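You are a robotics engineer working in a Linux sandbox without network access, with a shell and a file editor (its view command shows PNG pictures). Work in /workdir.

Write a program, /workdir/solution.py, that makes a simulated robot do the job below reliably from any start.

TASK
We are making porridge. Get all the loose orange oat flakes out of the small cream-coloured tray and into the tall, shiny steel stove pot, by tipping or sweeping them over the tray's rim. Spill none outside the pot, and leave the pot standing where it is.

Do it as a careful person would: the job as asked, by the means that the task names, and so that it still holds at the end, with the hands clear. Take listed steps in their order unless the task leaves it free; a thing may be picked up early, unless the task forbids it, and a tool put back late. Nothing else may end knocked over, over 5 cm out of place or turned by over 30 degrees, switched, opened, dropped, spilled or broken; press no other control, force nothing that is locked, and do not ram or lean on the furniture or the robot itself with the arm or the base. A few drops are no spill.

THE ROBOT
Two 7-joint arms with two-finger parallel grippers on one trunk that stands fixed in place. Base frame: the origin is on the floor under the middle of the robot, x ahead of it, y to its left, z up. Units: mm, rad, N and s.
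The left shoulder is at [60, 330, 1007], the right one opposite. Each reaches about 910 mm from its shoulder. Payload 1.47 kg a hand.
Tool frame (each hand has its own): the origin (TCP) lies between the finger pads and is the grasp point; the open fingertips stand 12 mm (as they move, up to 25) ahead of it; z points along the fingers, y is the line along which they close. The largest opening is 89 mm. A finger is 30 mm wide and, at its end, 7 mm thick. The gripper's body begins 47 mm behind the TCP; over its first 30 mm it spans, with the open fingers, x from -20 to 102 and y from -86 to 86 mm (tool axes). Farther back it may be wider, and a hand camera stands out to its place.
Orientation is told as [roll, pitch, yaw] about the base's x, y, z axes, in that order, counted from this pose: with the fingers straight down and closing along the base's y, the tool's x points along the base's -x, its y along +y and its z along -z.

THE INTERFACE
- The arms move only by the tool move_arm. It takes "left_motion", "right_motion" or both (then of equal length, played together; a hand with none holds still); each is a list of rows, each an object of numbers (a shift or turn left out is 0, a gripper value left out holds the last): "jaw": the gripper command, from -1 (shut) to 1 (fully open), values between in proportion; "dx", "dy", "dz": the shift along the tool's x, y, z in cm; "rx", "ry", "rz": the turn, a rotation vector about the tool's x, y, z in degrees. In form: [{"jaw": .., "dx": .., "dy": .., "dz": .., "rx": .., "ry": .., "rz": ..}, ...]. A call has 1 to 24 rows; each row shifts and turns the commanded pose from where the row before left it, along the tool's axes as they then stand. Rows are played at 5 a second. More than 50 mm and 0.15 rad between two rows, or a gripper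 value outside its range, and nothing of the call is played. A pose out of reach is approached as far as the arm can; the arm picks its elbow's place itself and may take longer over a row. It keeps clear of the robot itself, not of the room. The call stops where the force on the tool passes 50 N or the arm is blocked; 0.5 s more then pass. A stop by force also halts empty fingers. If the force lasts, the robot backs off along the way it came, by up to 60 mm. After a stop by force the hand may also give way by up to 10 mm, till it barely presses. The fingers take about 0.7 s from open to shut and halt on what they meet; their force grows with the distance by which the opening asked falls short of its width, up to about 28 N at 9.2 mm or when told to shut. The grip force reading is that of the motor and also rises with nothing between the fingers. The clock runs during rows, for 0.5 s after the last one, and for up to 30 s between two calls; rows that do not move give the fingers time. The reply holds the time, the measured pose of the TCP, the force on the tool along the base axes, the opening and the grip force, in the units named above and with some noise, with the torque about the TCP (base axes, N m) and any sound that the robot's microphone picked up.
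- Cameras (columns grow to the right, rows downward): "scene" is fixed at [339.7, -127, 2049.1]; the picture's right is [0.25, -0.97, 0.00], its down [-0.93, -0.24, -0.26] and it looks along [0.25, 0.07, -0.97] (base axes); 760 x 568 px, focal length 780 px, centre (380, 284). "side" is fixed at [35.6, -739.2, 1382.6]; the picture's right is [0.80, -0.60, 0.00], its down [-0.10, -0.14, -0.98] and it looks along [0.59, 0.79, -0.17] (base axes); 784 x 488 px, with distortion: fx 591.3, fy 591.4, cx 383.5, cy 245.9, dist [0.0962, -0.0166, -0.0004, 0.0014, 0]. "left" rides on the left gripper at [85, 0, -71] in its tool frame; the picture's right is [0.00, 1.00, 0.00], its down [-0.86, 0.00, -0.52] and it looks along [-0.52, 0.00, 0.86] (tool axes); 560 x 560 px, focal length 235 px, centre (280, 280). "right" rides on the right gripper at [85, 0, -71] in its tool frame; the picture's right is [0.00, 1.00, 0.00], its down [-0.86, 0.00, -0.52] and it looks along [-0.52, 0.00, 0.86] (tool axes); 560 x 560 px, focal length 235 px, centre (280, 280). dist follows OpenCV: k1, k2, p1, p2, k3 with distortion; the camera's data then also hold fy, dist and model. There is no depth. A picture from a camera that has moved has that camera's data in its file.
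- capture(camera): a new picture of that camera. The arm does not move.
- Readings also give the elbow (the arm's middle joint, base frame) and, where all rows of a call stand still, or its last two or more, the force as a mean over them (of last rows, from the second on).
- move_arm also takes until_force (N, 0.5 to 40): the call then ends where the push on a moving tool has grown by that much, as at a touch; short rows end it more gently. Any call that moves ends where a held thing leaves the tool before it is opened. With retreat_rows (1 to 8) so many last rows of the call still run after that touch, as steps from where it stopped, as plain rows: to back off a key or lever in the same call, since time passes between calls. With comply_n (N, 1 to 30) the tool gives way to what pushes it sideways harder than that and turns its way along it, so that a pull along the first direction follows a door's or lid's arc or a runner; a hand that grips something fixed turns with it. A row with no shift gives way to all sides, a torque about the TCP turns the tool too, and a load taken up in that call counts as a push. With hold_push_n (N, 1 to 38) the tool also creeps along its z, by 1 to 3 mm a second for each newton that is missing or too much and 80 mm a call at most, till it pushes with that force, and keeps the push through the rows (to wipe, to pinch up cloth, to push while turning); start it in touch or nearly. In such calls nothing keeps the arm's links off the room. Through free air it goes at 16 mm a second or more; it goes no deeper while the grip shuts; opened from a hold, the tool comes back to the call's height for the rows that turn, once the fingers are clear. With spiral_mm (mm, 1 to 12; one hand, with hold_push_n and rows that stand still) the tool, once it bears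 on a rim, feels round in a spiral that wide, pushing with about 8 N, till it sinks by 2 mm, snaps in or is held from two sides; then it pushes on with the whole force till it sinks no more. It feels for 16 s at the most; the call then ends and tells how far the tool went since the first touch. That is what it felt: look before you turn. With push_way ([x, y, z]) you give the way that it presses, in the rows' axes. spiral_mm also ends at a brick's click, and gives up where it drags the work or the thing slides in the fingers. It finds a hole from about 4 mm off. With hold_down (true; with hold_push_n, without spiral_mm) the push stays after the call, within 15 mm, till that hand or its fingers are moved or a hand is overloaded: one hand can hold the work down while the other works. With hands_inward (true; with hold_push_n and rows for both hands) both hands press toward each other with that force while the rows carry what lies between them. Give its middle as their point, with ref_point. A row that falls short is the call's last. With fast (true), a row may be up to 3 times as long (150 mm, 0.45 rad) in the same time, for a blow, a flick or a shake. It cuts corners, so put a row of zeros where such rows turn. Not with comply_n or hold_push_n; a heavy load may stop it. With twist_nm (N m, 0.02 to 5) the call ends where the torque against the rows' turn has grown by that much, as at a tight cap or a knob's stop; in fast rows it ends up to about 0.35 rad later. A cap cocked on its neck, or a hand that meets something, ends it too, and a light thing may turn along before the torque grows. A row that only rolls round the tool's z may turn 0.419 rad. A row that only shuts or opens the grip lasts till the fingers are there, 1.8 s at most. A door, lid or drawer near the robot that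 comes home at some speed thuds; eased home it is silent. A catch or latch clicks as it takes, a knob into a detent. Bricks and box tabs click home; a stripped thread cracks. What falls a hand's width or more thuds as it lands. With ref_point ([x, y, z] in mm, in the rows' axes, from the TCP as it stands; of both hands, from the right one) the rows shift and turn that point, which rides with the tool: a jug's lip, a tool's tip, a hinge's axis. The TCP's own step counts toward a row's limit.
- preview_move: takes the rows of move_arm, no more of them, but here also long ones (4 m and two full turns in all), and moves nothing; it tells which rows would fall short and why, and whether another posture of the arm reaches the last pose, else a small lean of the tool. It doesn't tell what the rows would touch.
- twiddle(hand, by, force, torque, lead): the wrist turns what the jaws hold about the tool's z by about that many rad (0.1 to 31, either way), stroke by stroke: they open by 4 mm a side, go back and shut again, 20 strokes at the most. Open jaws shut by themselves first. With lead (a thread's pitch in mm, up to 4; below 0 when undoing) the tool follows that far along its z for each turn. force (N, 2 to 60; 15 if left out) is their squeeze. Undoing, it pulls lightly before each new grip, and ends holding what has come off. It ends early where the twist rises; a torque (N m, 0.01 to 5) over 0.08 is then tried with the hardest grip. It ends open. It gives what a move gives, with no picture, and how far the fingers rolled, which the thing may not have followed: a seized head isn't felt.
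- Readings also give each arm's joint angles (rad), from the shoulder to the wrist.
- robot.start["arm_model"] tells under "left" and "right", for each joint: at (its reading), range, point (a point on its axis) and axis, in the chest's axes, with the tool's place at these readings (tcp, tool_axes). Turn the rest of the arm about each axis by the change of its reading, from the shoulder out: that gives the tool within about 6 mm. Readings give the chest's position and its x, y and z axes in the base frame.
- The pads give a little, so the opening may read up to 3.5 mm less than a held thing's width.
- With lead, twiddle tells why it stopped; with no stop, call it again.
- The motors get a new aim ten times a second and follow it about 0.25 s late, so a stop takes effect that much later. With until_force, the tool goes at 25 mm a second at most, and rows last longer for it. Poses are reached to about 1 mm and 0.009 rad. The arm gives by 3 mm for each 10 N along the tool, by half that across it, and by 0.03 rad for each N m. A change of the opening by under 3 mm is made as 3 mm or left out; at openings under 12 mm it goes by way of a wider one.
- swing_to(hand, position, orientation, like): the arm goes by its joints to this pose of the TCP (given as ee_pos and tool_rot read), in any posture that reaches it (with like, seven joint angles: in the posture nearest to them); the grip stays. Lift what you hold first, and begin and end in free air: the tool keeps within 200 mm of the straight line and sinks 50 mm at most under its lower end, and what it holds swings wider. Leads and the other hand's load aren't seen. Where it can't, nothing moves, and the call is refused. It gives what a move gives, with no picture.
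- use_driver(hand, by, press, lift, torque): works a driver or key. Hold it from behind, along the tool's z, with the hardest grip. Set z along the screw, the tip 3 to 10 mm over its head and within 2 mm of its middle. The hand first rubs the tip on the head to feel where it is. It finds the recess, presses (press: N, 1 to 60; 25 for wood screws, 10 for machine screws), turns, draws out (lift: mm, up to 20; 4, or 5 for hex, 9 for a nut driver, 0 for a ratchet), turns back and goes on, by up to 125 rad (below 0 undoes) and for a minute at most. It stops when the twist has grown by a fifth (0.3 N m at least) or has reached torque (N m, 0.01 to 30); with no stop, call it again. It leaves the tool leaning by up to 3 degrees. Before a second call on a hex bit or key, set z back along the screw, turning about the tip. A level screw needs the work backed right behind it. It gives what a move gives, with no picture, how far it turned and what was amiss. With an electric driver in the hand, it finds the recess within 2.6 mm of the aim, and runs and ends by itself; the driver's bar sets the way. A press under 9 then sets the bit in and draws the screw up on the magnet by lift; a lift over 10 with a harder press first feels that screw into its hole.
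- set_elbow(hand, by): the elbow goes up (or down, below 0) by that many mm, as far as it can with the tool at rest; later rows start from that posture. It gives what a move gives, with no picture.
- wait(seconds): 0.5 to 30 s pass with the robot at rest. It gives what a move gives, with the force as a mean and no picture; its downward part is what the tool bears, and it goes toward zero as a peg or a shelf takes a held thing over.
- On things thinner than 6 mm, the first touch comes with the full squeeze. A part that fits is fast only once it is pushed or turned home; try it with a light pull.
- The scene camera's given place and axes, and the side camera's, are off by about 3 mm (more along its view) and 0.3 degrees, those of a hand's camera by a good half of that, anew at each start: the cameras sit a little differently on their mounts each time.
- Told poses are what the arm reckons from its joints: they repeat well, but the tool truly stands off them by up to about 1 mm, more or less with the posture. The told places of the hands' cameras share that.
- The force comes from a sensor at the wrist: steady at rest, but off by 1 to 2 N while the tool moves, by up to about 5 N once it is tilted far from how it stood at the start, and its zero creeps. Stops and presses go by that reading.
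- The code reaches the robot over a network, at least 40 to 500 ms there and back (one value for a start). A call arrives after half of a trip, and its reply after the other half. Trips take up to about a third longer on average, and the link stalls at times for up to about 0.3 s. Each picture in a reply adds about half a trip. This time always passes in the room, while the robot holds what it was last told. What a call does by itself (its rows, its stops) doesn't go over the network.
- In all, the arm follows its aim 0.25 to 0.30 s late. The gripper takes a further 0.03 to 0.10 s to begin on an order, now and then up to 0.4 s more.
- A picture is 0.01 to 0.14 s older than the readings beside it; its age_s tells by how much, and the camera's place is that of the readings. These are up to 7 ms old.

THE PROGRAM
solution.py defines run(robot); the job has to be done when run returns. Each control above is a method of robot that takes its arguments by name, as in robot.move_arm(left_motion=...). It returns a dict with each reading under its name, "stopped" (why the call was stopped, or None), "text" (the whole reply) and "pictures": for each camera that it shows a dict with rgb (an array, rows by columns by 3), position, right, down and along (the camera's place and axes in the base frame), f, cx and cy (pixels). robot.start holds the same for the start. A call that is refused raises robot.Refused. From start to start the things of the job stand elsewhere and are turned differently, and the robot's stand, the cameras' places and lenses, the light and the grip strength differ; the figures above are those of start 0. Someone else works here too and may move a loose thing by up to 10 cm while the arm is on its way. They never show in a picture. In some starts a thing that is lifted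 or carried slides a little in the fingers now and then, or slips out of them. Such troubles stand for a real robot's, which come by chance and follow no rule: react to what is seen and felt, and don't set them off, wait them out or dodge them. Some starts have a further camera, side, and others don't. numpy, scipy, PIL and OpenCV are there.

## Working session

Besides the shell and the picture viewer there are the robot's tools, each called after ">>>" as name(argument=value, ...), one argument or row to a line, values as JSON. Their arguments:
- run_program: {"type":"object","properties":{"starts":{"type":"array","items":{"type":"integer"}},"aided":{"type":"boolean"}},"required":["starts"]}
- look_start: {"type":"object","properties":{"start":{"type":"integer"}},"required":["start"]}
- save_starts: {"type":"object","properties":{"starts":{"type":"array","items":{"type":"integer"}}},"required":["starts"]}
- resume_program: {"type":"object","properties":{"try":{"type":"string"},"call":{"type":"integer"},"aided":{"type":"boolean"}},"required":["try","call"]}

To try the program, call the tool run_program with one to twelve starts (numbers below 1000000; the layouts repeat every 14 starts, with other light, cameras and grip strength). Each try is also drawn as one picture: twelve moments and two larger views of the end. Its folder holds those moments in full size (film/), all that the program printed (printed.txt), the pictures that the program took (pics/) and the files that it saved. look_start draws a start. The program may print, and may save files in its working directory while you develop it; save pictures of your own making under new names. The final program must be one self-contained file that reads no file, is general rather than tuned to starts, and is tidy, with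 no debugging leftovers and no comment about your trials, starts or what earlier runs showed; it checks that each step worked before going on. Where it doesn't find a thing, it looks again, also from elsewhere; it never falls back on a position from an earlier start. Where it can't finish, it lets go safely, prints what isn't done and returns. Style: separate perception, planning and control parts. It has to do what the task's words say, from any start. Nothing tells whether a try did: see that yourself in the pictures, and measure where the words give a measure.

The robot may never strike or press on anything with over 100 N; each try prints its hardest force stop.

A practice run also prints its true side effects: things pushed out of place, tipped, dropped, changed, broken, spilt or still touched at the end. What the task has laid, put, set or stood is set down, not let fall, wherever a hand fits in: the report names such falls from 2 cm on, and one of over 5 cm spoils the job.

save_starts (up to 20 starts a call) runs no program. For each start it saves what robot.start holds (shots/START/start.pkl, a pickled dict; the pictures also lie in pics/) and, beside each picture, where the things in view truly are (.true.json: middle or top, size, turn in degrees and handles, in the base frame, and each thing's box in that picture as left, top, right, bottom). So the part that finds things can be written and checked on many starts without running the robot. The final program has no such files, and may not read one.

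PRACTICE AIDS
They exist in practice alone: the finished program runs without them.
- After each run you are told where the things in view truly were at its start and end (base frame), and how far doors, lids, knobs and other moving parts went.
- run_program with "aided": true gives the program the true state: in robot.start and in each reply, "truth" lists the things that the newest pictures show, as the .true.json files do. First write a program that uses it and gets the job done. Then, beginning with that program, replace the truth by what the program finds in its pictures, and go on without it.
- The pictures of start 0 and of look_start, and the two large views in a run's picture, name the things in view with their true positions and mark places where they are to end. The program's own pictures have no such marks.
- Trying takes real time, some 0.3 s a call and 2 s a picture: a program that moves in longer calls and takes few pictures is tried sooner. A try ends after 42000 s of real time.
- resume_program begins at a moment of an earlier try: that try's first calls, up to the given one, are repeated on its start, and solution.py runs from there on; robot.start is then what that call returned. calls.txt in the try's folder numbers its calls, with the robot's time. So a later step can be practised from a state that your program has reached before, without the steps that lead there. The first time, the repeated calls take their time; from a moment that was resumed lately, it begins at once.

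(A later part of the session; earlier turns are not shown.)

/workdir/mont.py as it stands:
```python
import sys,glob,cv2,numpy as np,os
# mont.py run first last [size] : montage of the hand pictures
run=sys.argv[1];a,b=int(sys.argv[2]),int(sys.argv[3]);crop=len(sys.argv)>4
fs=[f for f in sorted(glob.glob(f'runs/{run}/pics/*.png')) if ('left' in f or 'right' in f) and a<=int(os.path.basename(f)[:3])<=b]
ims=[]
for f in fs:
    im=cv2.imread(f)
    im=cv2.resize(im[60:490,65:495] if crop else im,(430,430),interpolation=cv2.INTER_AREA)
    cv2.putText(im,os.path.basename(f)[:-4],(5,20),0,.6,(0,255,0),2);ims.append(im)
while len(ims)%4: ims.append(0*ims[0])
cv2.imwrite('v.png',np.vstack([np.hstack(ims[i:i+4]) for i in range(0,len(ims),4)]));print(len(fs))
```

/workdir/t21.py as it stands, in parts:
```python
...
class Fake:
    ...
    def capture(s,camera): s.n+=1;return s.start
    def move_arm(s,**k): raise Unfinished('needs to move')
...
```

View /workdir/runs/020_start367/film.png

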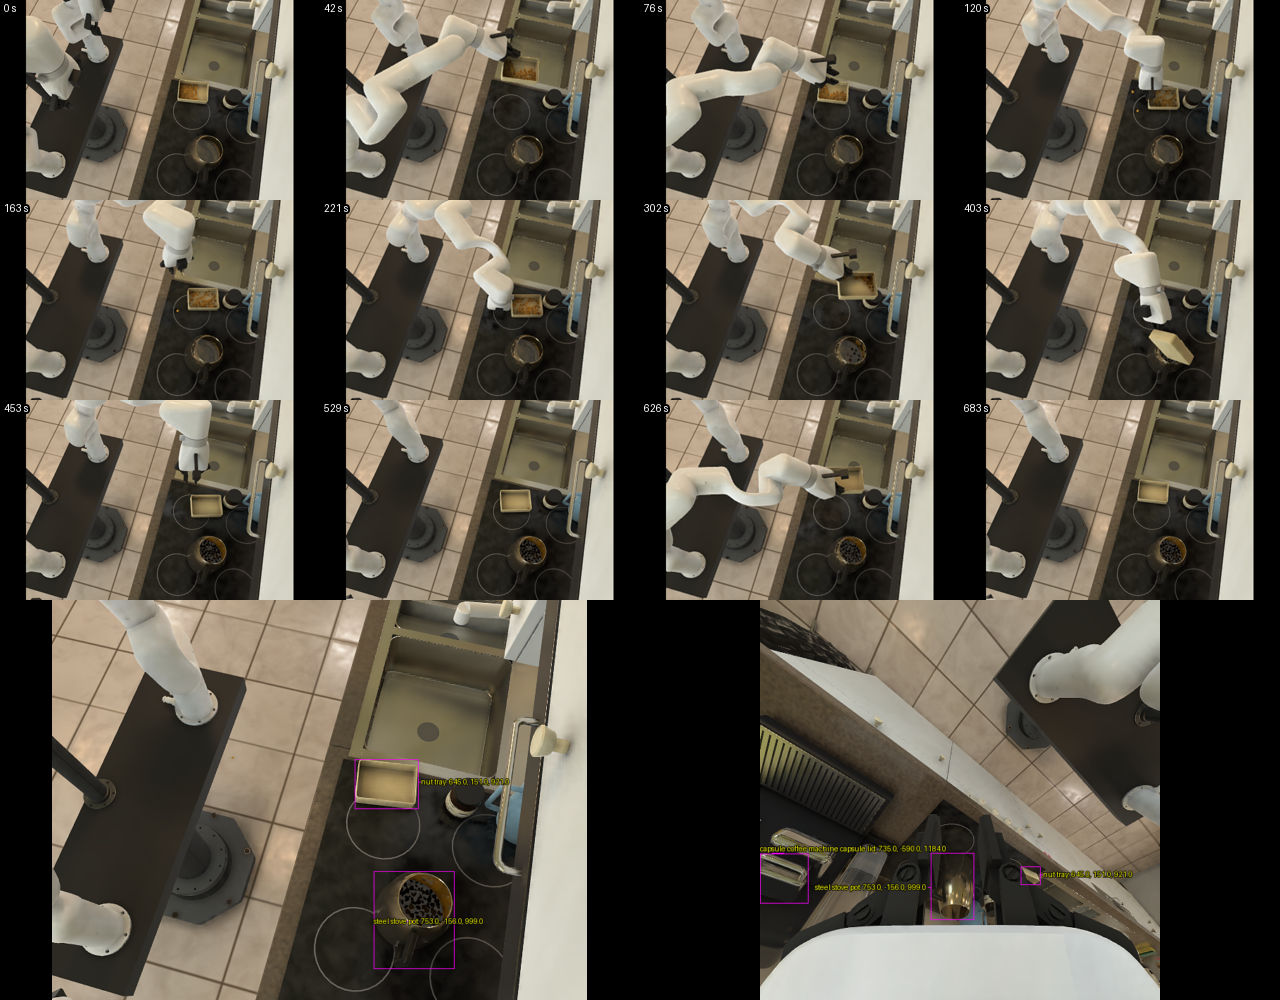

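```bash
cd /workdir && grep -n -A14 '^offsets' runs/020_start367/debug.txt | cut -c1-220; ls runs/020_start367/pics | grep png | tr '\n' ' '
```

```text
81:offsets [[  4.9  -2.5   0. ]
82- [ 51.5 -92.6   0. ]] [35, 46]
83-    152.2 l 9 [550.5, 131.9, 941.0] [-0.059, 0.243, 0.483, 1.847, -0.126, 1.08, 2.566] [0.4, -0.5, -0.5] 28.1 0.1 
84-    154.3 l 11 [551.1, 132.3, 929.2] [-0.054, 0.257, 0.478, 1.864, -0.134, 1.051, 2.571] [0.6, -0.4, 0.2] 28.1 0.0 stopped in row 7 (left hand): the force on the tool changed by as much as was asked; the commanded pos
85-    155.8 l 3 [550.8, 132.2, 930.3] [-0.054, 0.253, 0.478, 1.864, -0.133, 1.052, 2.569] [0.6, -0.4, -0.3] 28.1 0.1 
86-    157.5 l 3 [550.6, 132.1, 930.4] [-0.054, 0.255, 0.478, 1.861, -0.131, 1.056, 2.573] [0.8, -0.2, -0.3] 0.0 22.8 
87-    161.2 l 14 [551.9, 133.5, 1154.5] [0.024, 0.281, 0.466, 1.173, -0.124, 1.716, 2.553] [0.6, -0.5, 0.0] 0.0 22.1 
88-    162.9 l 3 [552.2, 132.5, 1154.3] [0.026, 0.283, 0.466, 1.169, -0.124, 1.716, 2.557] [0.7, -0.4, -0.2] 28.1 0.1 
89-    164.2 l 3 [552.1, 132.3, 1164.8] [0.04, 0.302, 0.466, 1.114, -0.133, 1.754, 2.559] [0.3, -0.6, -0.4] 28.1 0.1 
90-    167.5 l 13 [340.0, 460.1, 1308.1] [-0.384, -0.223, -0.038, 1.223, -0.007, 2.14, 2.018] [0.6, -0.5, -0.2] 28.1 0.1 
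91-survey 1 False [[592.  48. 904.]] [528. -82. 904.] [ 738.5 -130.3 1094. ] [693.4 128.5] 14.3 -1.0 0.88
92-plan left [0. 1. 0.] [ 1. -0. -0.] [  40. -126.] 5.33 [723.39564083  98.49827855]
93-    171.3 l 3 [340.4, 459.7, 1307.9] [-0.382, -0.223, -0.037, 1.223, -0.009, 2.14, 2.018] [0.5, -0.4, -0.3] 28.1 0.1 
94-    176.4 l 22 [653.1, 168.3, 1170.3] [0.056, 0.065, 0.344, 1.637, -0.529, 0.934, 0.85] [0.5, -2.1, -1.5] 28.1 0.1 
95-tray (array([695.2, 126. ]), np.float64(14.5)) 1.0 1.0
--
118:offsets [[ 3.8 -3.1  0. ]] [38]
119-    215.8 l 9 [595.8, 45.1, 941.5] [0.175, 0.518, 0.415, 1.456, -0.216, 1.21, 2.363] [0.2, -0.4, -0.1] 28.1 0.1 
120-    218.1 l 11 [595.7, 45.0, 929.4] [0.178, 0.529, 0.408, 1.477, -0.22, 1.182, 2.365] [0.0, 0.1, 0.2] 28.1 0.1 stopped in row 8 (left hand): the force on the tool changed by as much as was asked; the commanded pose n
121-    219.6 l 3 [595.9, 45.0, 930.4] [0.178, 0.527, 0.408, 1.477, -0.218, 1.182, 2.365] [0.5, -0.2, -0.2] 28.1 0.0 
122-    221.0 l 3 [596.1, 45.0, 930.0] [0.176, 0.529, 0.408, 1.473, -0.216, 1.185, 2.363] [0.5, -0.1, -0.2] 0.0 22.8 
123-    224.7 l 14 [537.7, 76.0, 1155.0] [0.199, 0.33, 0.407, 1.096, -0.129, 1.74, 2.309] [0.4, -0.3, -0.4] 0.0 22.4 
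124-    226.4 l 3 [537.7, 75.9, 1155.1] [0.199, 0.33, 0.407, 1.094, -0.129, 1.74, 2.309] [0.4, -0.5, -0.2] 28.1 0.1 
125-    227.7 l 3 [532.3, 79.1, 1164.7] [0.199, 0.318, 0.405, 1.082, -0.126, 1.765, 2.306] [0.3, -0.1, -0.1] 28.1 0.0 
126-    231.2 l 14 [341.5, 459.8, 1307.9] [-0.271, -0.22, -0.117, 1.216, -0.03, 2.145, 2.042] [0.3, -0.5, -0.5] 28.1 0.1 
127-survey 1 False [] [528. -82. 904.] [ 738.5 -130.3 1094. ] [715.3 100.1] 14.9 1.0 0.9
128-plan left [0. 1. 0.] [ 1. -0. -0.] [  55. -125.] 3.73 Pour(corner=array([1., 1.]), sway=0.0, heading=np.float64(1.0471975511965976), swing=np.float64(0.0))
129-    235.1 l 3 [341.3, 459.7, 1308.2] [-0.271, -0.22, -0.115, 1.216, -0.031, 2.145, 2.042] [0.2, -0.1, -0.3] 28.1 0.1 
130-    240.9 l 22 [672.6, 139.4, 1166.9] [0.101, 0.075, 0.349, 1.744, -0.944, 0.744, 1.232] [1.0, -3.0, -2.1] 28.1 0.1 
131-tray (array([717. ,  98.2]), np.float64(14.8)) 0.97 -0.1
132-confirm pot [ 738.5 -130.3 1094. ] [(95, 120, 48.6, [738.5, -130.3])]
000_left.png 000_right.png 000_scene.png 000_side.png 001_scene.png 008_right.png 009_scene.png 011_right.png 015_right.png 017_right.png 020_right.png 023_right.png 027_right.png 030_right.png 038_scene.png 044_right.png 046_right.png 050_right.png 052_right.png 059_scene.png 063_left.png 064_scene.png 066_left.png 070_left.png 072_left.png 074_left.png 076_left.png 078_left.png 086_scene.png 089_left.png 090_scene.png 092_left.png 096_left.png 099_left.png 105_scene.png 108_left.png 110_scene.png 112_left.png 115_left.png 118_left.png 120_left.png 121_left.png 127_scene.png 130_left.png 131_scene.png 133_left.png 136_left.png 140_left.png 145_scene.png 148_left.png 149_scene.png 151_left.png 154_left.png 156_left.png 159_left.png 161_left.png 164_left.png 167_left.png 169_left.png 171_left.png 174_left.png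 177_left.png 181_left.png 183_left.png 189_scene.png 192_left.png 194_scene.png 196_left.png 199_left.png 201_left.png 203_left.png 205_left.png 208_left.png 211_left.png 213_left.png 215_left.png 218_left.png 220_left.png 222_left.png 225_left.png 229_left.png 232_left.png 234_left.png 240_scene.png 244_left.png 245_scene.png 247_left.png 252_scene.png 255_right.png 256_scene.png 258_right.png 261_right.png 263_right.png 265_right.png 268_right.png 273_right.png 275_right.png 281_scene.png 285_right.png 287_right.png 290_right.png 292_right.png 294_right.png 297_right.png 300_right.png 302_right.png 304_right.png 306_right.png 310_right.png 313_right.png 316_right.png 319_right.png 323_right.png 325_right.png 331_scene.png 334_left.png 335_scene.png 337_left.png 340_left.png 342_left.png 344_left.png 345_left.png 347_left.png 352_scene.png 
```

```bash
cd /workdir && python3 mont.py 020_start367 89 140 c
```

```text
14
```

View /workdir/v.png

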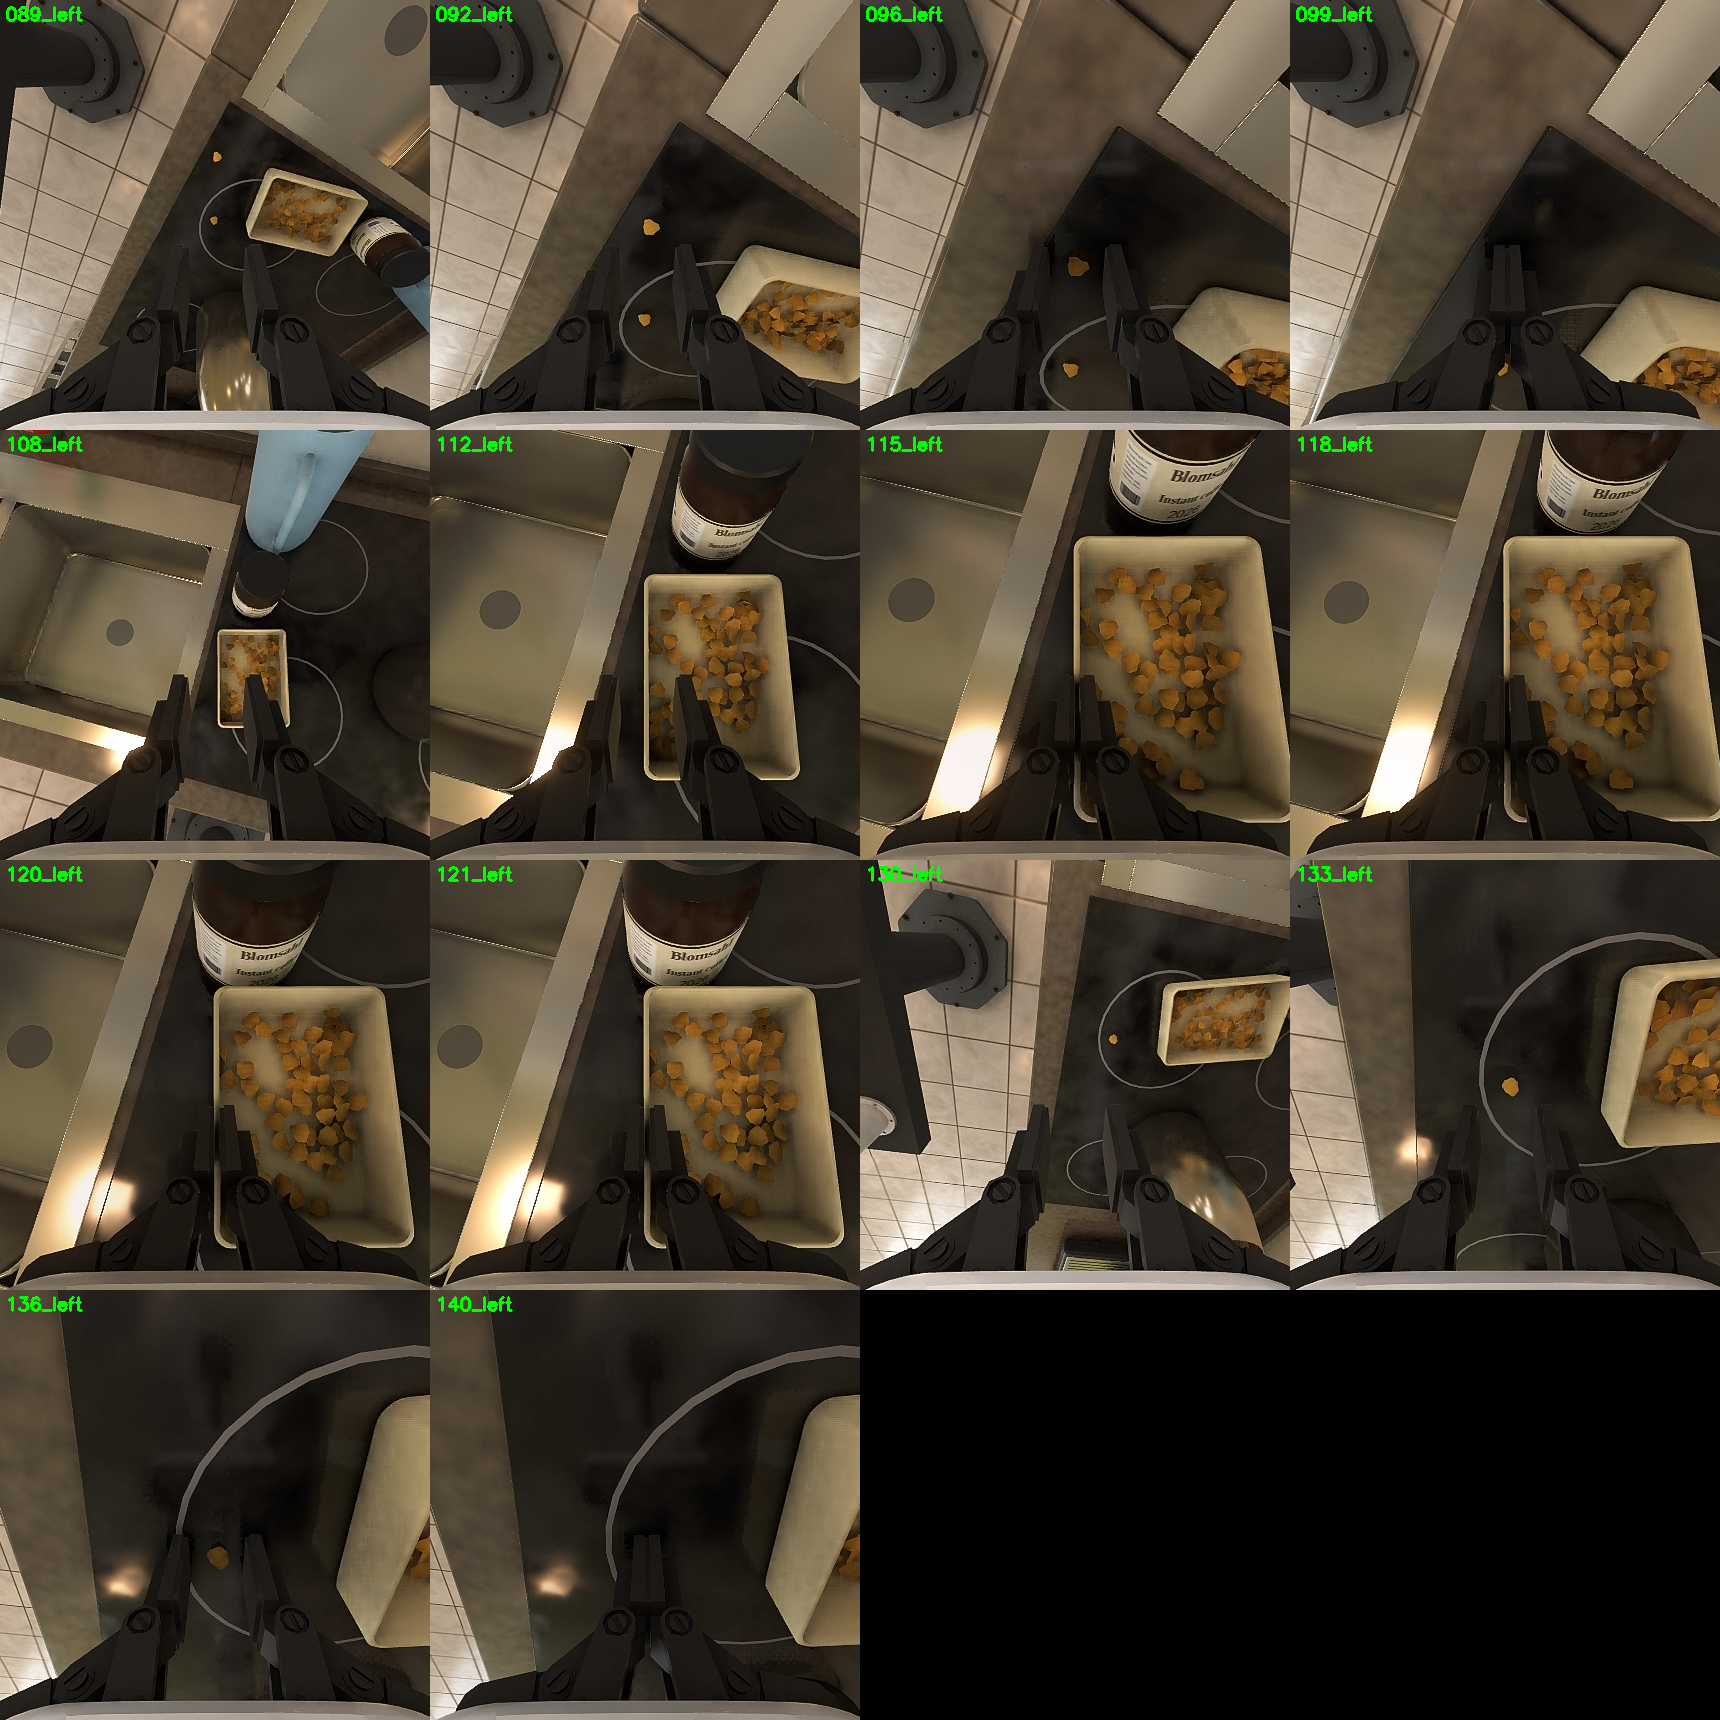

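```bash
cd /workdir && awk '$2>149 && $2<160' runs/020_start367/calls.txt; awk '$2>214 && $2<222' runs/020_start367/calls.txt; cat > solution.py <<'EOF'
def jaw(w): return 2.0*w/89.0-1.0
def run(robot):
    print(list(robot.start), list(robot.start.get("pictures", {})))
    def go(rows):
        r = robot.move_arm(left_motion=rows)
        print(r["t"], r["left_ee_pos"], r["left_contact_force"], r["left_gripper_width"], r["left_finger_force"], r["stopped"])
        robot.capture(camera="left")
    go([{"dz": -0.05}, {}])
    for w in (14.0, 9.0):
        go([{"jaw": jaw(w)}, {}, {}])
    go([{"dz": -0.3}, {"dz": -0.5}, {"dz": -0.5}, {}])
    go([{"dz": -1.0}, {"dz": -2.0}, {"dz": -2.0}, {"dz": -2.0}, {}])
    go([{"dz": 1.0}, {"dz": 2.0}, {"dz": 2.0}, {"dz": 2.0},{"dz": 0.5}, {}])
    go([{"jaw": jaw(28.0)}, {}, {}])
EOF
```

```text
74 152.2 s move_arm
75 154.3 s move_arm
76 154.4 s capture
77 155.8 s move_arm
78 157.5 s move_arm
79 157.6 s capture
110 215.8 s move_arm
111 218.1 s move_arm
112 218.2 s capture
113 219.6 s move_arm
114 221.0 s move_arm
115 221.2 s capture
```

>>> resume_program(
  try="020_start367",
  call=76,
)

```text
start 367: the program ran to its end; ended at 167 s after 14 calls; force stops 0; side effects: none; picture: runs/021_start367/film.png
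truly, at the start (base frame, mm): nut tray middle [645.0, 152.0, 921.0], turned 8.0 degrees; steel stove pot middle [745.0, -156.0, 999.0], turned -85.0 degrees
truly, at the end (base frame, mm): nut tray middle [698.0, 126.0, 921.0], turned 14.0 degrees; steel stove pot middle [745.0, -156.0, 999.0], turned -85.0 degrees; hob front left dial middle [498.0, 30.0, 792.0], turned to 0.0 degrees (shut -165.0, open 0.0); hob back left dial middle [498.0, -50.0, 792.0], turned to 0.0 degrees (shut -165.0, open 0.0); sealed jar of instant coffee middle [825.0, 150.0, 949.0], turned 80.0 degrees; hob back right dial middle [498.0, -130.0, 792.0], turned to 0.0 degrees (shut -165.0, open 0.0); hob front right dial middle [498.0, -210.0, 792.0], turned to 0.0 degrees (shut -165.0, open 0.0); pale blue water pitcher middle [944.0, 140.0, 1001.0], turned 180.0 degrees; capsule coffee machine capsule lid middle [735.0, -590.0, 1184.0], turned to -0.0 degrees (shut 0.0, open 75.0)
truly, parts that move: hob front left dial turns from -165 (shut) to 0 (open) degrees: 0 at the start, 0 to 0 on the way, 0 at the end; hob back left dial turns from -165 (shut) to 0 (open) degrees: 0 at the start, 0 to 0 on the way, 0 at the end; hob back right dial turns from -165 (shut) to 0 (open) degrees: 0 at the start, 0 to 0 on the way, 0 at the end; hob front right dial turns from -165 (shut) to 0 (open) degrees: 0 at the start, 0 to 0 on the way, 0 at the end; cooker hood pull-out screen slides from 0 (shut) to 160 (open) mm: 0 at the start, 0 to 0 on the way, 0 at the end; capsule coffee machine capsule lid turns from 0 (shut) to 75 (open) degrees: -0 at the start, -0 to -0 on the way, -0 at the end
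['stopped', 'text', 't', 'left_ee_pos', 'left_tool_rot', 'left_contact_force', 'left_ft_torque', 'left_gripper_width', 'left_finger_force', 'left_joint angles', 'left_elbow', 'right_ee_pos', 'right_tool_rot', 'right_contact_force', 'right_ft_torque', 'right_gripper_width', 'right_finger_force', 'right_joint angles', 'right_elbow', 'chest position', 'chest axes', 'taken', 'pictures', 'arm_model'] ['left']
155.6 [551.1, 132.2, 929.3] [0.5, -0.5, -0.1] 28.1 0.0 None
157.3 [551.4, 132.3, 929.5] [0.8, -0.1, -0.2] 14.1 0.0 None
159.0 [551.4, 132.3, 929.5] [0.8, -0.3, -0.3] 8.1 0.6 None
160.7 [551.3, 132.5, 942.7] [0.6, -0.8, -0.4] 8.1 0.0 None
162.6 [551.2, 132.5, 1013.1] [0.4, -0.5, 0.2] 8.1 0.1 None
164.7 [551.6, 132.6, 937.4] [0.6, -0.5, -0.1] 8.1 0.0 None
166.4 [551.6, 132.5, 937.6] [0.5, -0.4, 0.0] 28.1 0.1 None
```

```bash
cd /workdir && cat > zoom.py <<'EOF'
import sys,glob,cv2,numpy as np,os
run=sys.argv[1];a,b=int(sys.argv[2]),int(sys.argv[3])
fs=[f for f in sorted(glob.glob(f'runs/{run}/pics/*.png')) if ('left' in f or 'right' in f) and a<=int(os.path.basename(f)[:3])<=b]
ims=[]
for f in fs:
    im=cv2.resize(cv2.imread(f)[255:385,215:345],(390,390),interpolation=cv2.INTER_CUBIC)
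    im=np.ascontiguousarray((255*(im/255)**.6).astype(np.uint8))
    cv2.putText(im,os.path.basename(f)[:-4],(5,20),0,.6,(0,255,0),2);ims.append(im)
while len(ims)%4: ims.append(0*ims[0])
cv2.imwrite('v.png',np.vstack([np.hstack(ims[i:i+4]) for i in range(0,len(ims),4)]));print(len(fs))
EOF
python3 zoom.py 021_start367 0 999
```

```text
8
```

View /workdir/v.png

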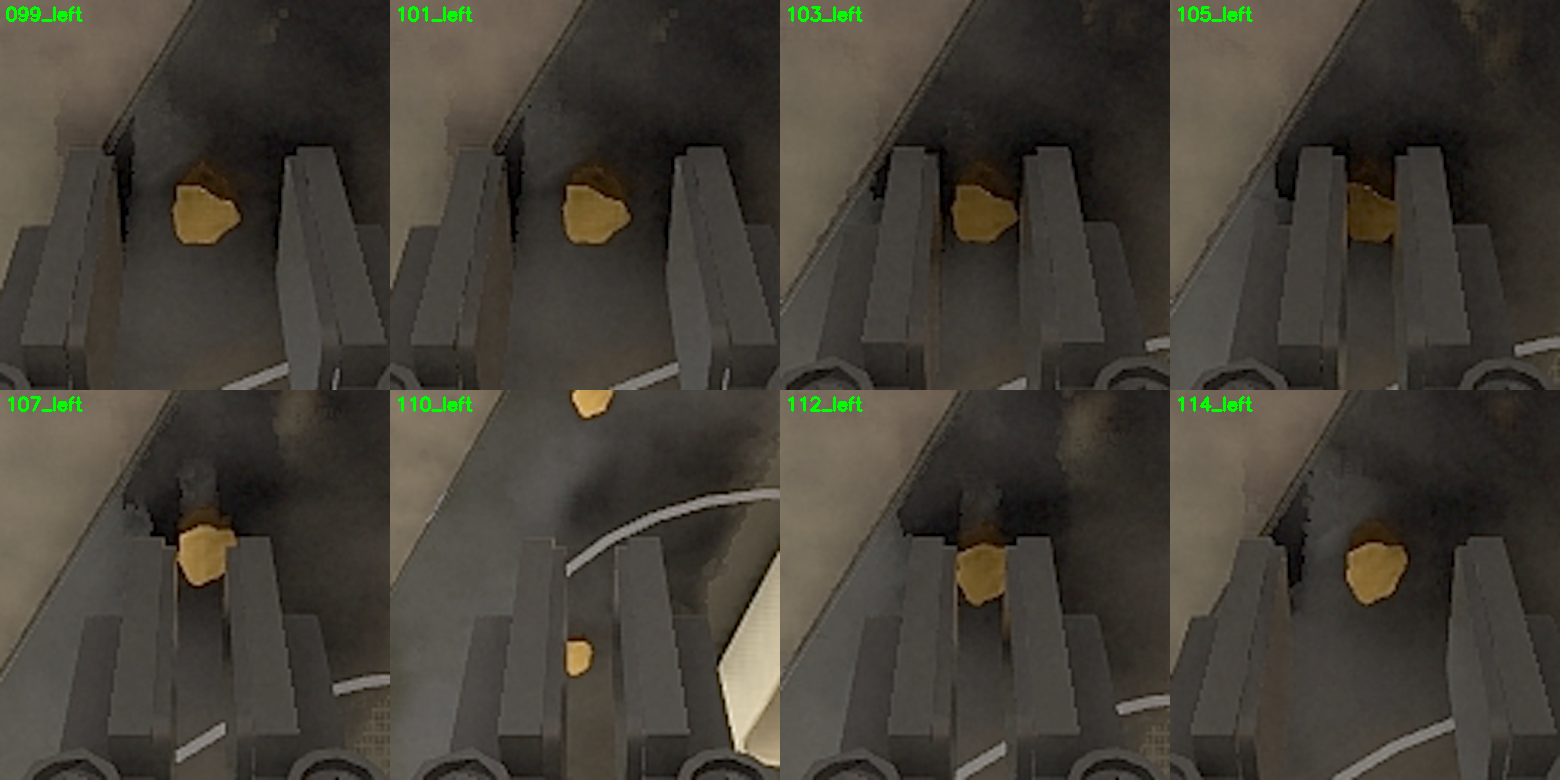

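```bash
cd /workdir && cat > solution.py <<'EOF'
def jaw(w): return 2.0*w/89.0-1.0
def run(robot):
    def go(rows, look=True):
        r = robot.move_arm(left_motion=rows)
        print(r["t"], r["left_ee_pos"], r["left_contact_force"], r["left_gripper_width"], r["left_finger_force"], r["stopped"])
        if look: robot.capture(camera="left")
    go([{"dz": -0.02}, {}], False)
    for w in (7.0, 5.5, 4.0):
        go([{"jaw": jaw(15.0)}, {}, {}], False)
        go([{"jaw": jaw(w)}, {}, {}])
        go([{"dz": -0.3}, {"dz": -0.5}, {"dz": -0.5}, {"dz": -0.7},{}])
        go([{}]*15)
        go([{"dz": 0.7}, {"dz": 0.5}, {"dz": 0.5}, {"dz": 0.3},{}], False)
        go([{"jaw": jaw(22.0)}, {}, {}])
EOF
```

```text
(no output)
```

>>> resume_program(
  try="020_start367",
  call=76,
)

```text
start 367: the program ran to its end; ended at 193 s after 31 calls; force stops 0; side effects: none; picture: runs/022_start367/film.png
truly, at the start (base frame, mm): nut tray middle [645.0, 152.0, 921.0], turned 8.0 degrees; steel stove pot middle [745.0, -156.0, 999.0], turned -85.0 degrees
truly, at the end (base frame, mm): nut tray middle [698.0, 126.0, 921.0], turned 14.0 degrees; steel stove pot middle [745.0, -156.0, 999.0], turned -85.0 degrees; hob front left dial middle [498.0, 30.0, 792.0], turned to 0.0 degrees (shut -165.0, open 0.0); hob back left dial middle [498.0, -50.0, 792.0], turned to 0.0 degrees (shut -165.0, open 0.0); sealed jar of instant coffee middle [825.0, 150.0, 949.0], turned 80.0 degrees; hob back right dial middle [498.0, -130.0, 792.0], turned to 0.0 degrees (shut -165.0, open 0.0); hob front right dial middle [498.0, -210.0, 792.0], turned to 0.0 degrees (shut -165.0, open 0.0); pale blue water pitcher middle [944.0, 140.0, 1001.0], turned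 180.0 degrees; capsule coffee machine capsule lid middle [735.0, -590.0, 1184.0], turned to -0.0 degrees (shut 0.0, open 75.0)
truly, parts that move: hob front left dial turns from -165 (shut) to 0 (open) degrees: 0 at the start, 0 to 0 on the way, 0 at the end; hob back left dial turns from -165 (shut) to 0 (open) degrees: 0 at the start, 0 to 0 on the way, 0 at the end; hob back right dial turns from -165 (shut) to 0 (open) degrees: 0 at the start, 0 to 0 on the way, 0 at the end; hob front right dial turns from -165 (shut) to 0 (open) degrees: 0 at the start, 0 to 0 on the way, 0 at the end; capsule coffee machine capsule lid turns from 0 (shut) to 75 (open) degrees: -0 at the start, -0 to -0 on the way, -0 at the end
155.6 [551.2, 132.2, 929.3] [0.5, -0.5, -0.1] 28.1 0.1 None
157.1 [551.0, 132.1, 929.5] [0.7, -0.4, -0.3] 14.8 0.1 None
158.6 [551.0, 132.1, 929.5] [0.7, -0.3, -0.5] 5.9 0.0 None
160.5 [551.3, 132.2, 949.3] [0.4, -0.7, -0.3] 5.9 0.1 None
164.4 [551.3, 132.3, 949.1] [0.4, -0.8, -0.3] 5.9 0.2 None
166.3 [551.1, 132.4, 929.4] [0.8, -0.3, -0.8] 5.9 0.0 None
167.7 [551.2, 132.2, 929.5] [0.5, -0.8, 0.3] 21.8 0.2 None
169.4 [551.2, 132.4, 929.5] [0.4, -0.5, -0.3] 14.8 0.0 None
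170.9 [551.2, 132.4, 929.5] [0.3, -0.4, -0.4] 5.9 0.1 None
172.8 [551.0, 132.5, 949.6] [0.7, -0.3, -0.1] 5.9 0.0 None
176.6 [551.0, 132.5, 949.4] [0.6, -0.4, -0.2] 5.9 0.1 None
178.5 [551.5, 132.7, 929.1] [0.5, -0.4, 0.0] 5.9 0.1 None
180.0 [551.3, 132.5, 929.4] [0.4, -0.1, 0.1] 21.8 0.1 None
181.7 [551.3, 132.5, 929.4] [0.5, -0.2, 0.1] 15.2 0.1 None
183.2 [551.3, 132.5, 929.4] [0.5, -0.1, 0.1] 4.1 0.0 None
185.1 [550.8, 132.6, 949.9] [0.5, -0.5, -0.3] 4.1 0.0 None
188.9 [550.7, 132.6, 949.7] [0.4, -0.5, -0.3] 4.1 0.1 None
190.8 [551.0, 132.9, 929.4] [0.4, -0.2, 0.0] 4.1 0.1 None
192.3 [551.0, 132.9, 929.5] [0.4, -0.3, 0.0] 21.8 0.1 None
```

```bash
cd /workdir && python3 zoom.py $(ls runs | tail -1) 100 999
```

```text
13
```

View /workdir/v.png

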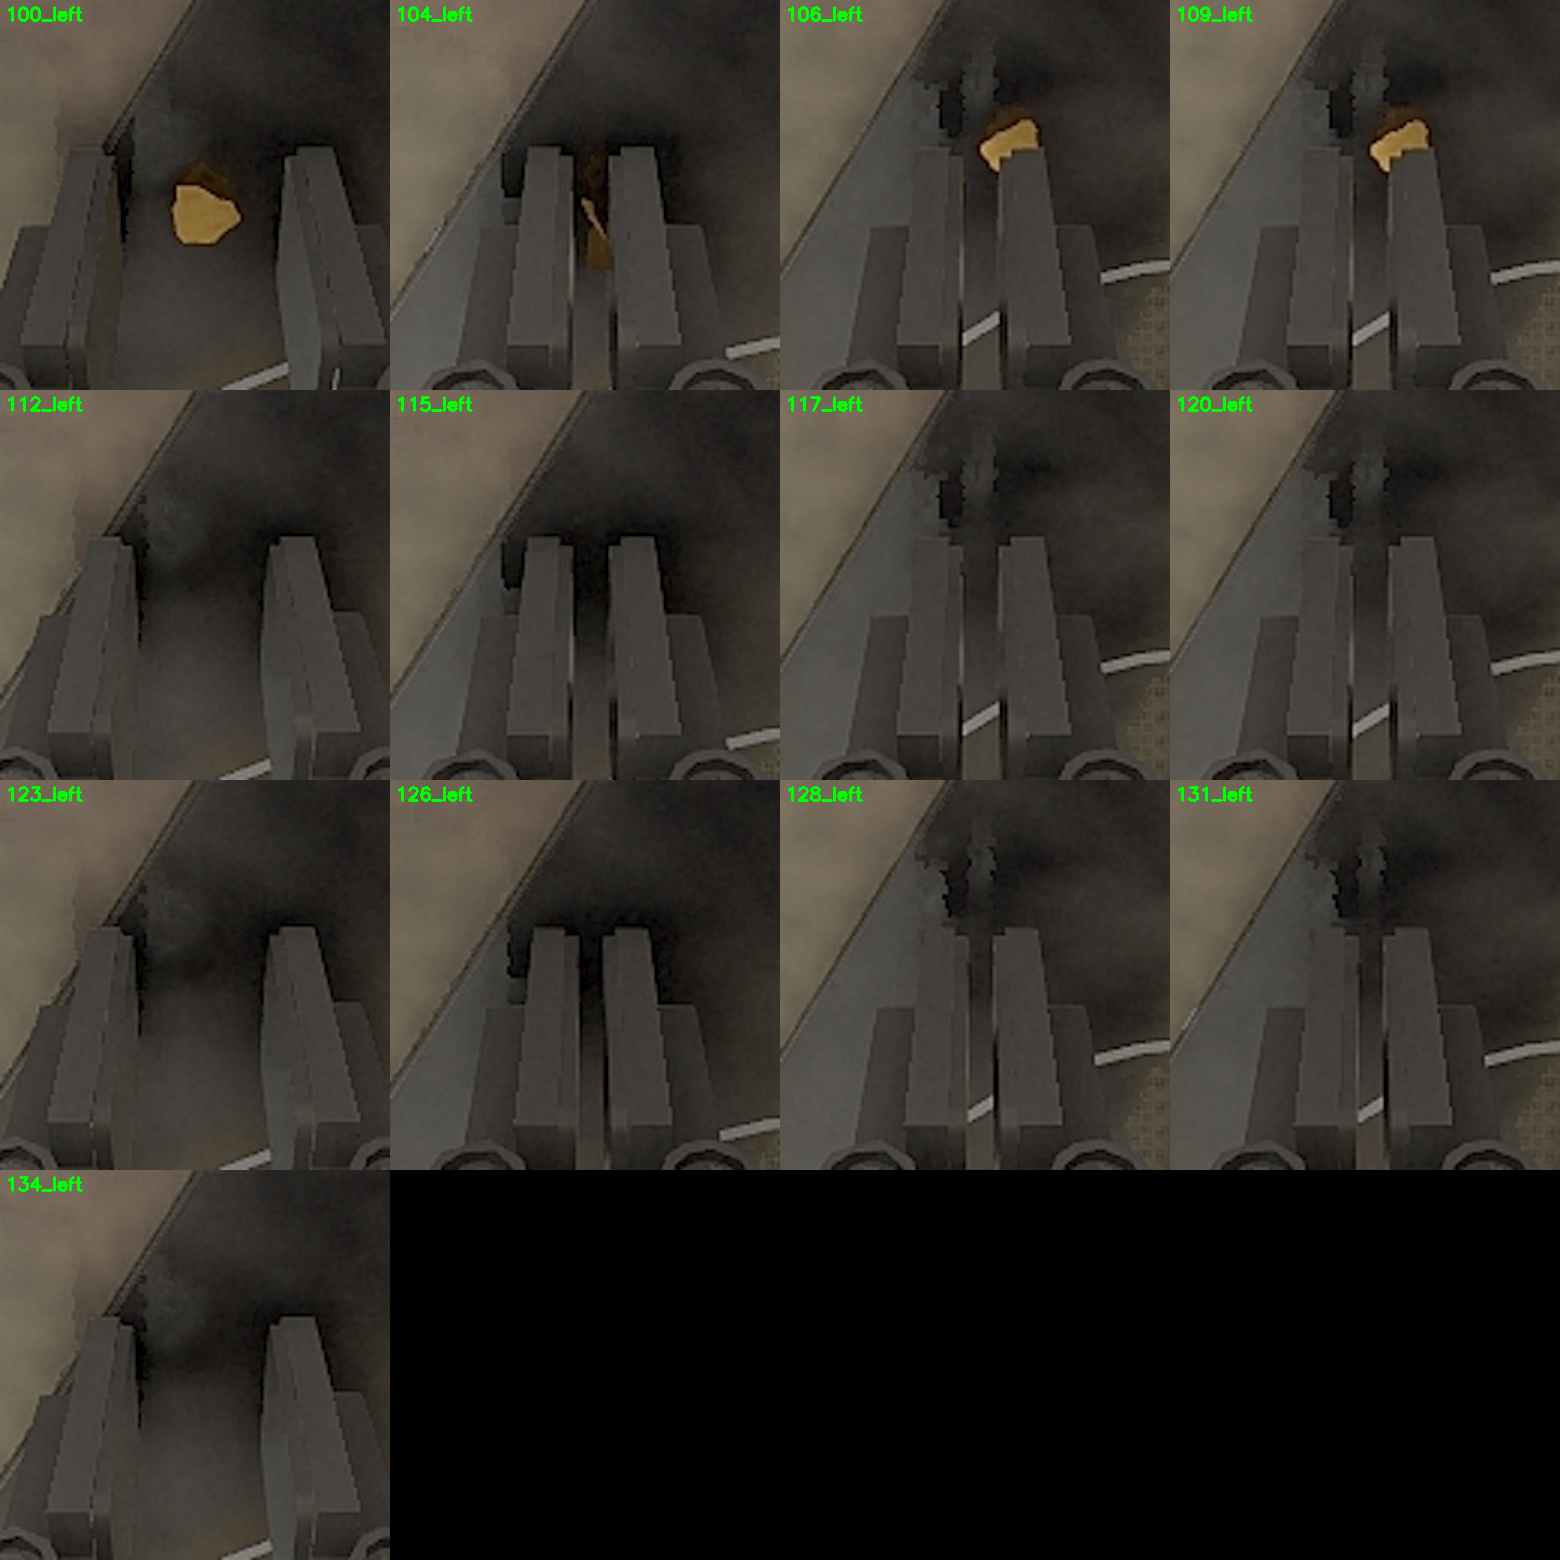

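```bash
cd /workdir && cat > solution.py <<'EOF'
def jaw(w): return 2.0*w/89.0-1.0
def run(robot):
    def go(rows, look=True):
        r = robot.move_arm(left_motion=rows)
        print(r["t"], r["left_ee_pos"], r["left_contact_force"], r["left_gripper_width"], r["left_finger_force"], r["stopped"])
        if look: robot.capture(camera="left")
    go([{"dz": -0.02}, {}], False)
    for w in (3.5,):
        go([{"jaw": jaw(15.0)}, {}, {}], False)
        go([{"jaw": jaw(w)}, {}, {}])
        go([{}]*10)
        go([{"dz": -0.3}, {"dz": -0.5}, {"dz": -0.5}, {"dz": -0.7},{}])
        go([{}]*15)
        go([{"dz": -1}, {"dz": -2}, {"dz": -2}, {"dz": -2},{}])
        go([{"dz": 1}, {"dz": 2}, {"dz": 2}, {"dz": 2},{"dz": 0.5},{"dz": 0.5},{}])
        go([{"jaw": jaw(22.0)}, {}, {}])
EOF
```

```text
(no output)
```

>>> resume_program(
  try="020_start367",
  call=76,
)

```text
start 367: the program ran to its end; ended at 173 s after 16 calls; force stops 0; side effects: none; picture: runs/023_start367/film.png
truly, at the start (base frame, mm): nut tray middle [645.0, 152.0, 921.0], turned 8.0 degrees; steel stove pot middle [745.0, -156.0, 999.0], turned -85.0 degrees
truly, at the end (base frame, mm): nut tray middle [698.0, 126.0, 921.0], turned 14.0 degrees; steel stove pot middle [745.0, -156.0, 999.0], turned -85.0 degrees; hob front left dial middle [498.0, 30.0, 792.0], turned to 0.0 degrees (shut -165.0, open 0.0); hob back left dial middle [498.0, -50.0, 792.0], turned to 0.0 degrees (shut -165.0, open 0.0); sealed jar of instant coffee middle [825.0, 150.0, 949.0], turned 80.0 degrees; hob back right dial middle [498.0, -130.0, 792.0], turned to 0.0 degrees (shut -165.0, open 0.0); hob front right dial middle [498.0, -210.0, 792.0], turned to 0.0 degrees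 (shut -165.0, open 0.0); pale blue water pitcher middle [944.0, 140.0, 1001.0], turned 180.0 degrees; capsule coffee machine capsule lid middle [735.0, -590.0, 1184.0], turned to -0.0 degrees (shut 0.0, open 75.0)
truly, parts that move: hob front left dial turns from -165 (shut) to 0 (open) degrees: 0 at the start, 0 to 0 on the way, 0 at the end; hob back left dial turns from -165 (shut) to 0 (open) degrees: 0 at the start, 0 to 0 on the way, 0 at the end; hob back right dial turns from -165 (shut) to 0 (open) degrees: 0 at the start, 0 to 0 on the way, 0 at the end; hob front right dial turns from -165 (shut) to 0 (open) degrees: 0 at the start, 0 to 0 on the way, 0 at the end; capsule coffee machine capsule lid turns from 0 (shut) to 75 (open) degrees: -0 at the start, -0 to -0 on the way, -0 at the end
155.6 [551.2, 132.2, 929.3] [0.5, -0.5, -0.1] 28.1 0.1 None
157.1 [551.0, 132.1, 929.5] [0.7, -0.4, -0.3] 14.8 0.1 None
158.6 [551.0, 132.1, 929.5] [0.7, -0.3, -0.5] 4.1 0.0 None
161.5 [551.0, 132.1, 929.5] [0.5, -0.4, -0.5] 4.1 0.1 None
163.3 [551.2, 132.2, 949.4] [0.7, -0.5, -0.4] 4.1 0.1 None
167.2 [551.2, 132.3, 949.1] [0.8, -0.4, -0.5] 4.1 0.0 None
169.1 [551.5, 132.6, 1019.7] [0.4, -0.2, 0.1] 4.1 0.0 None
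171.4 [550.8, 132.1, 939.3] [0.3, -0.4, -0.2] 4.1 0.0 None
173.1 [550.9, 132.2, 939.5] [0.4, -0.2, -0.2] 21.8 0.0 None
```

```bash
cd /workdir && python3 zoom.py $(ls runs | tail -1) 100 999
```

```text
8
```

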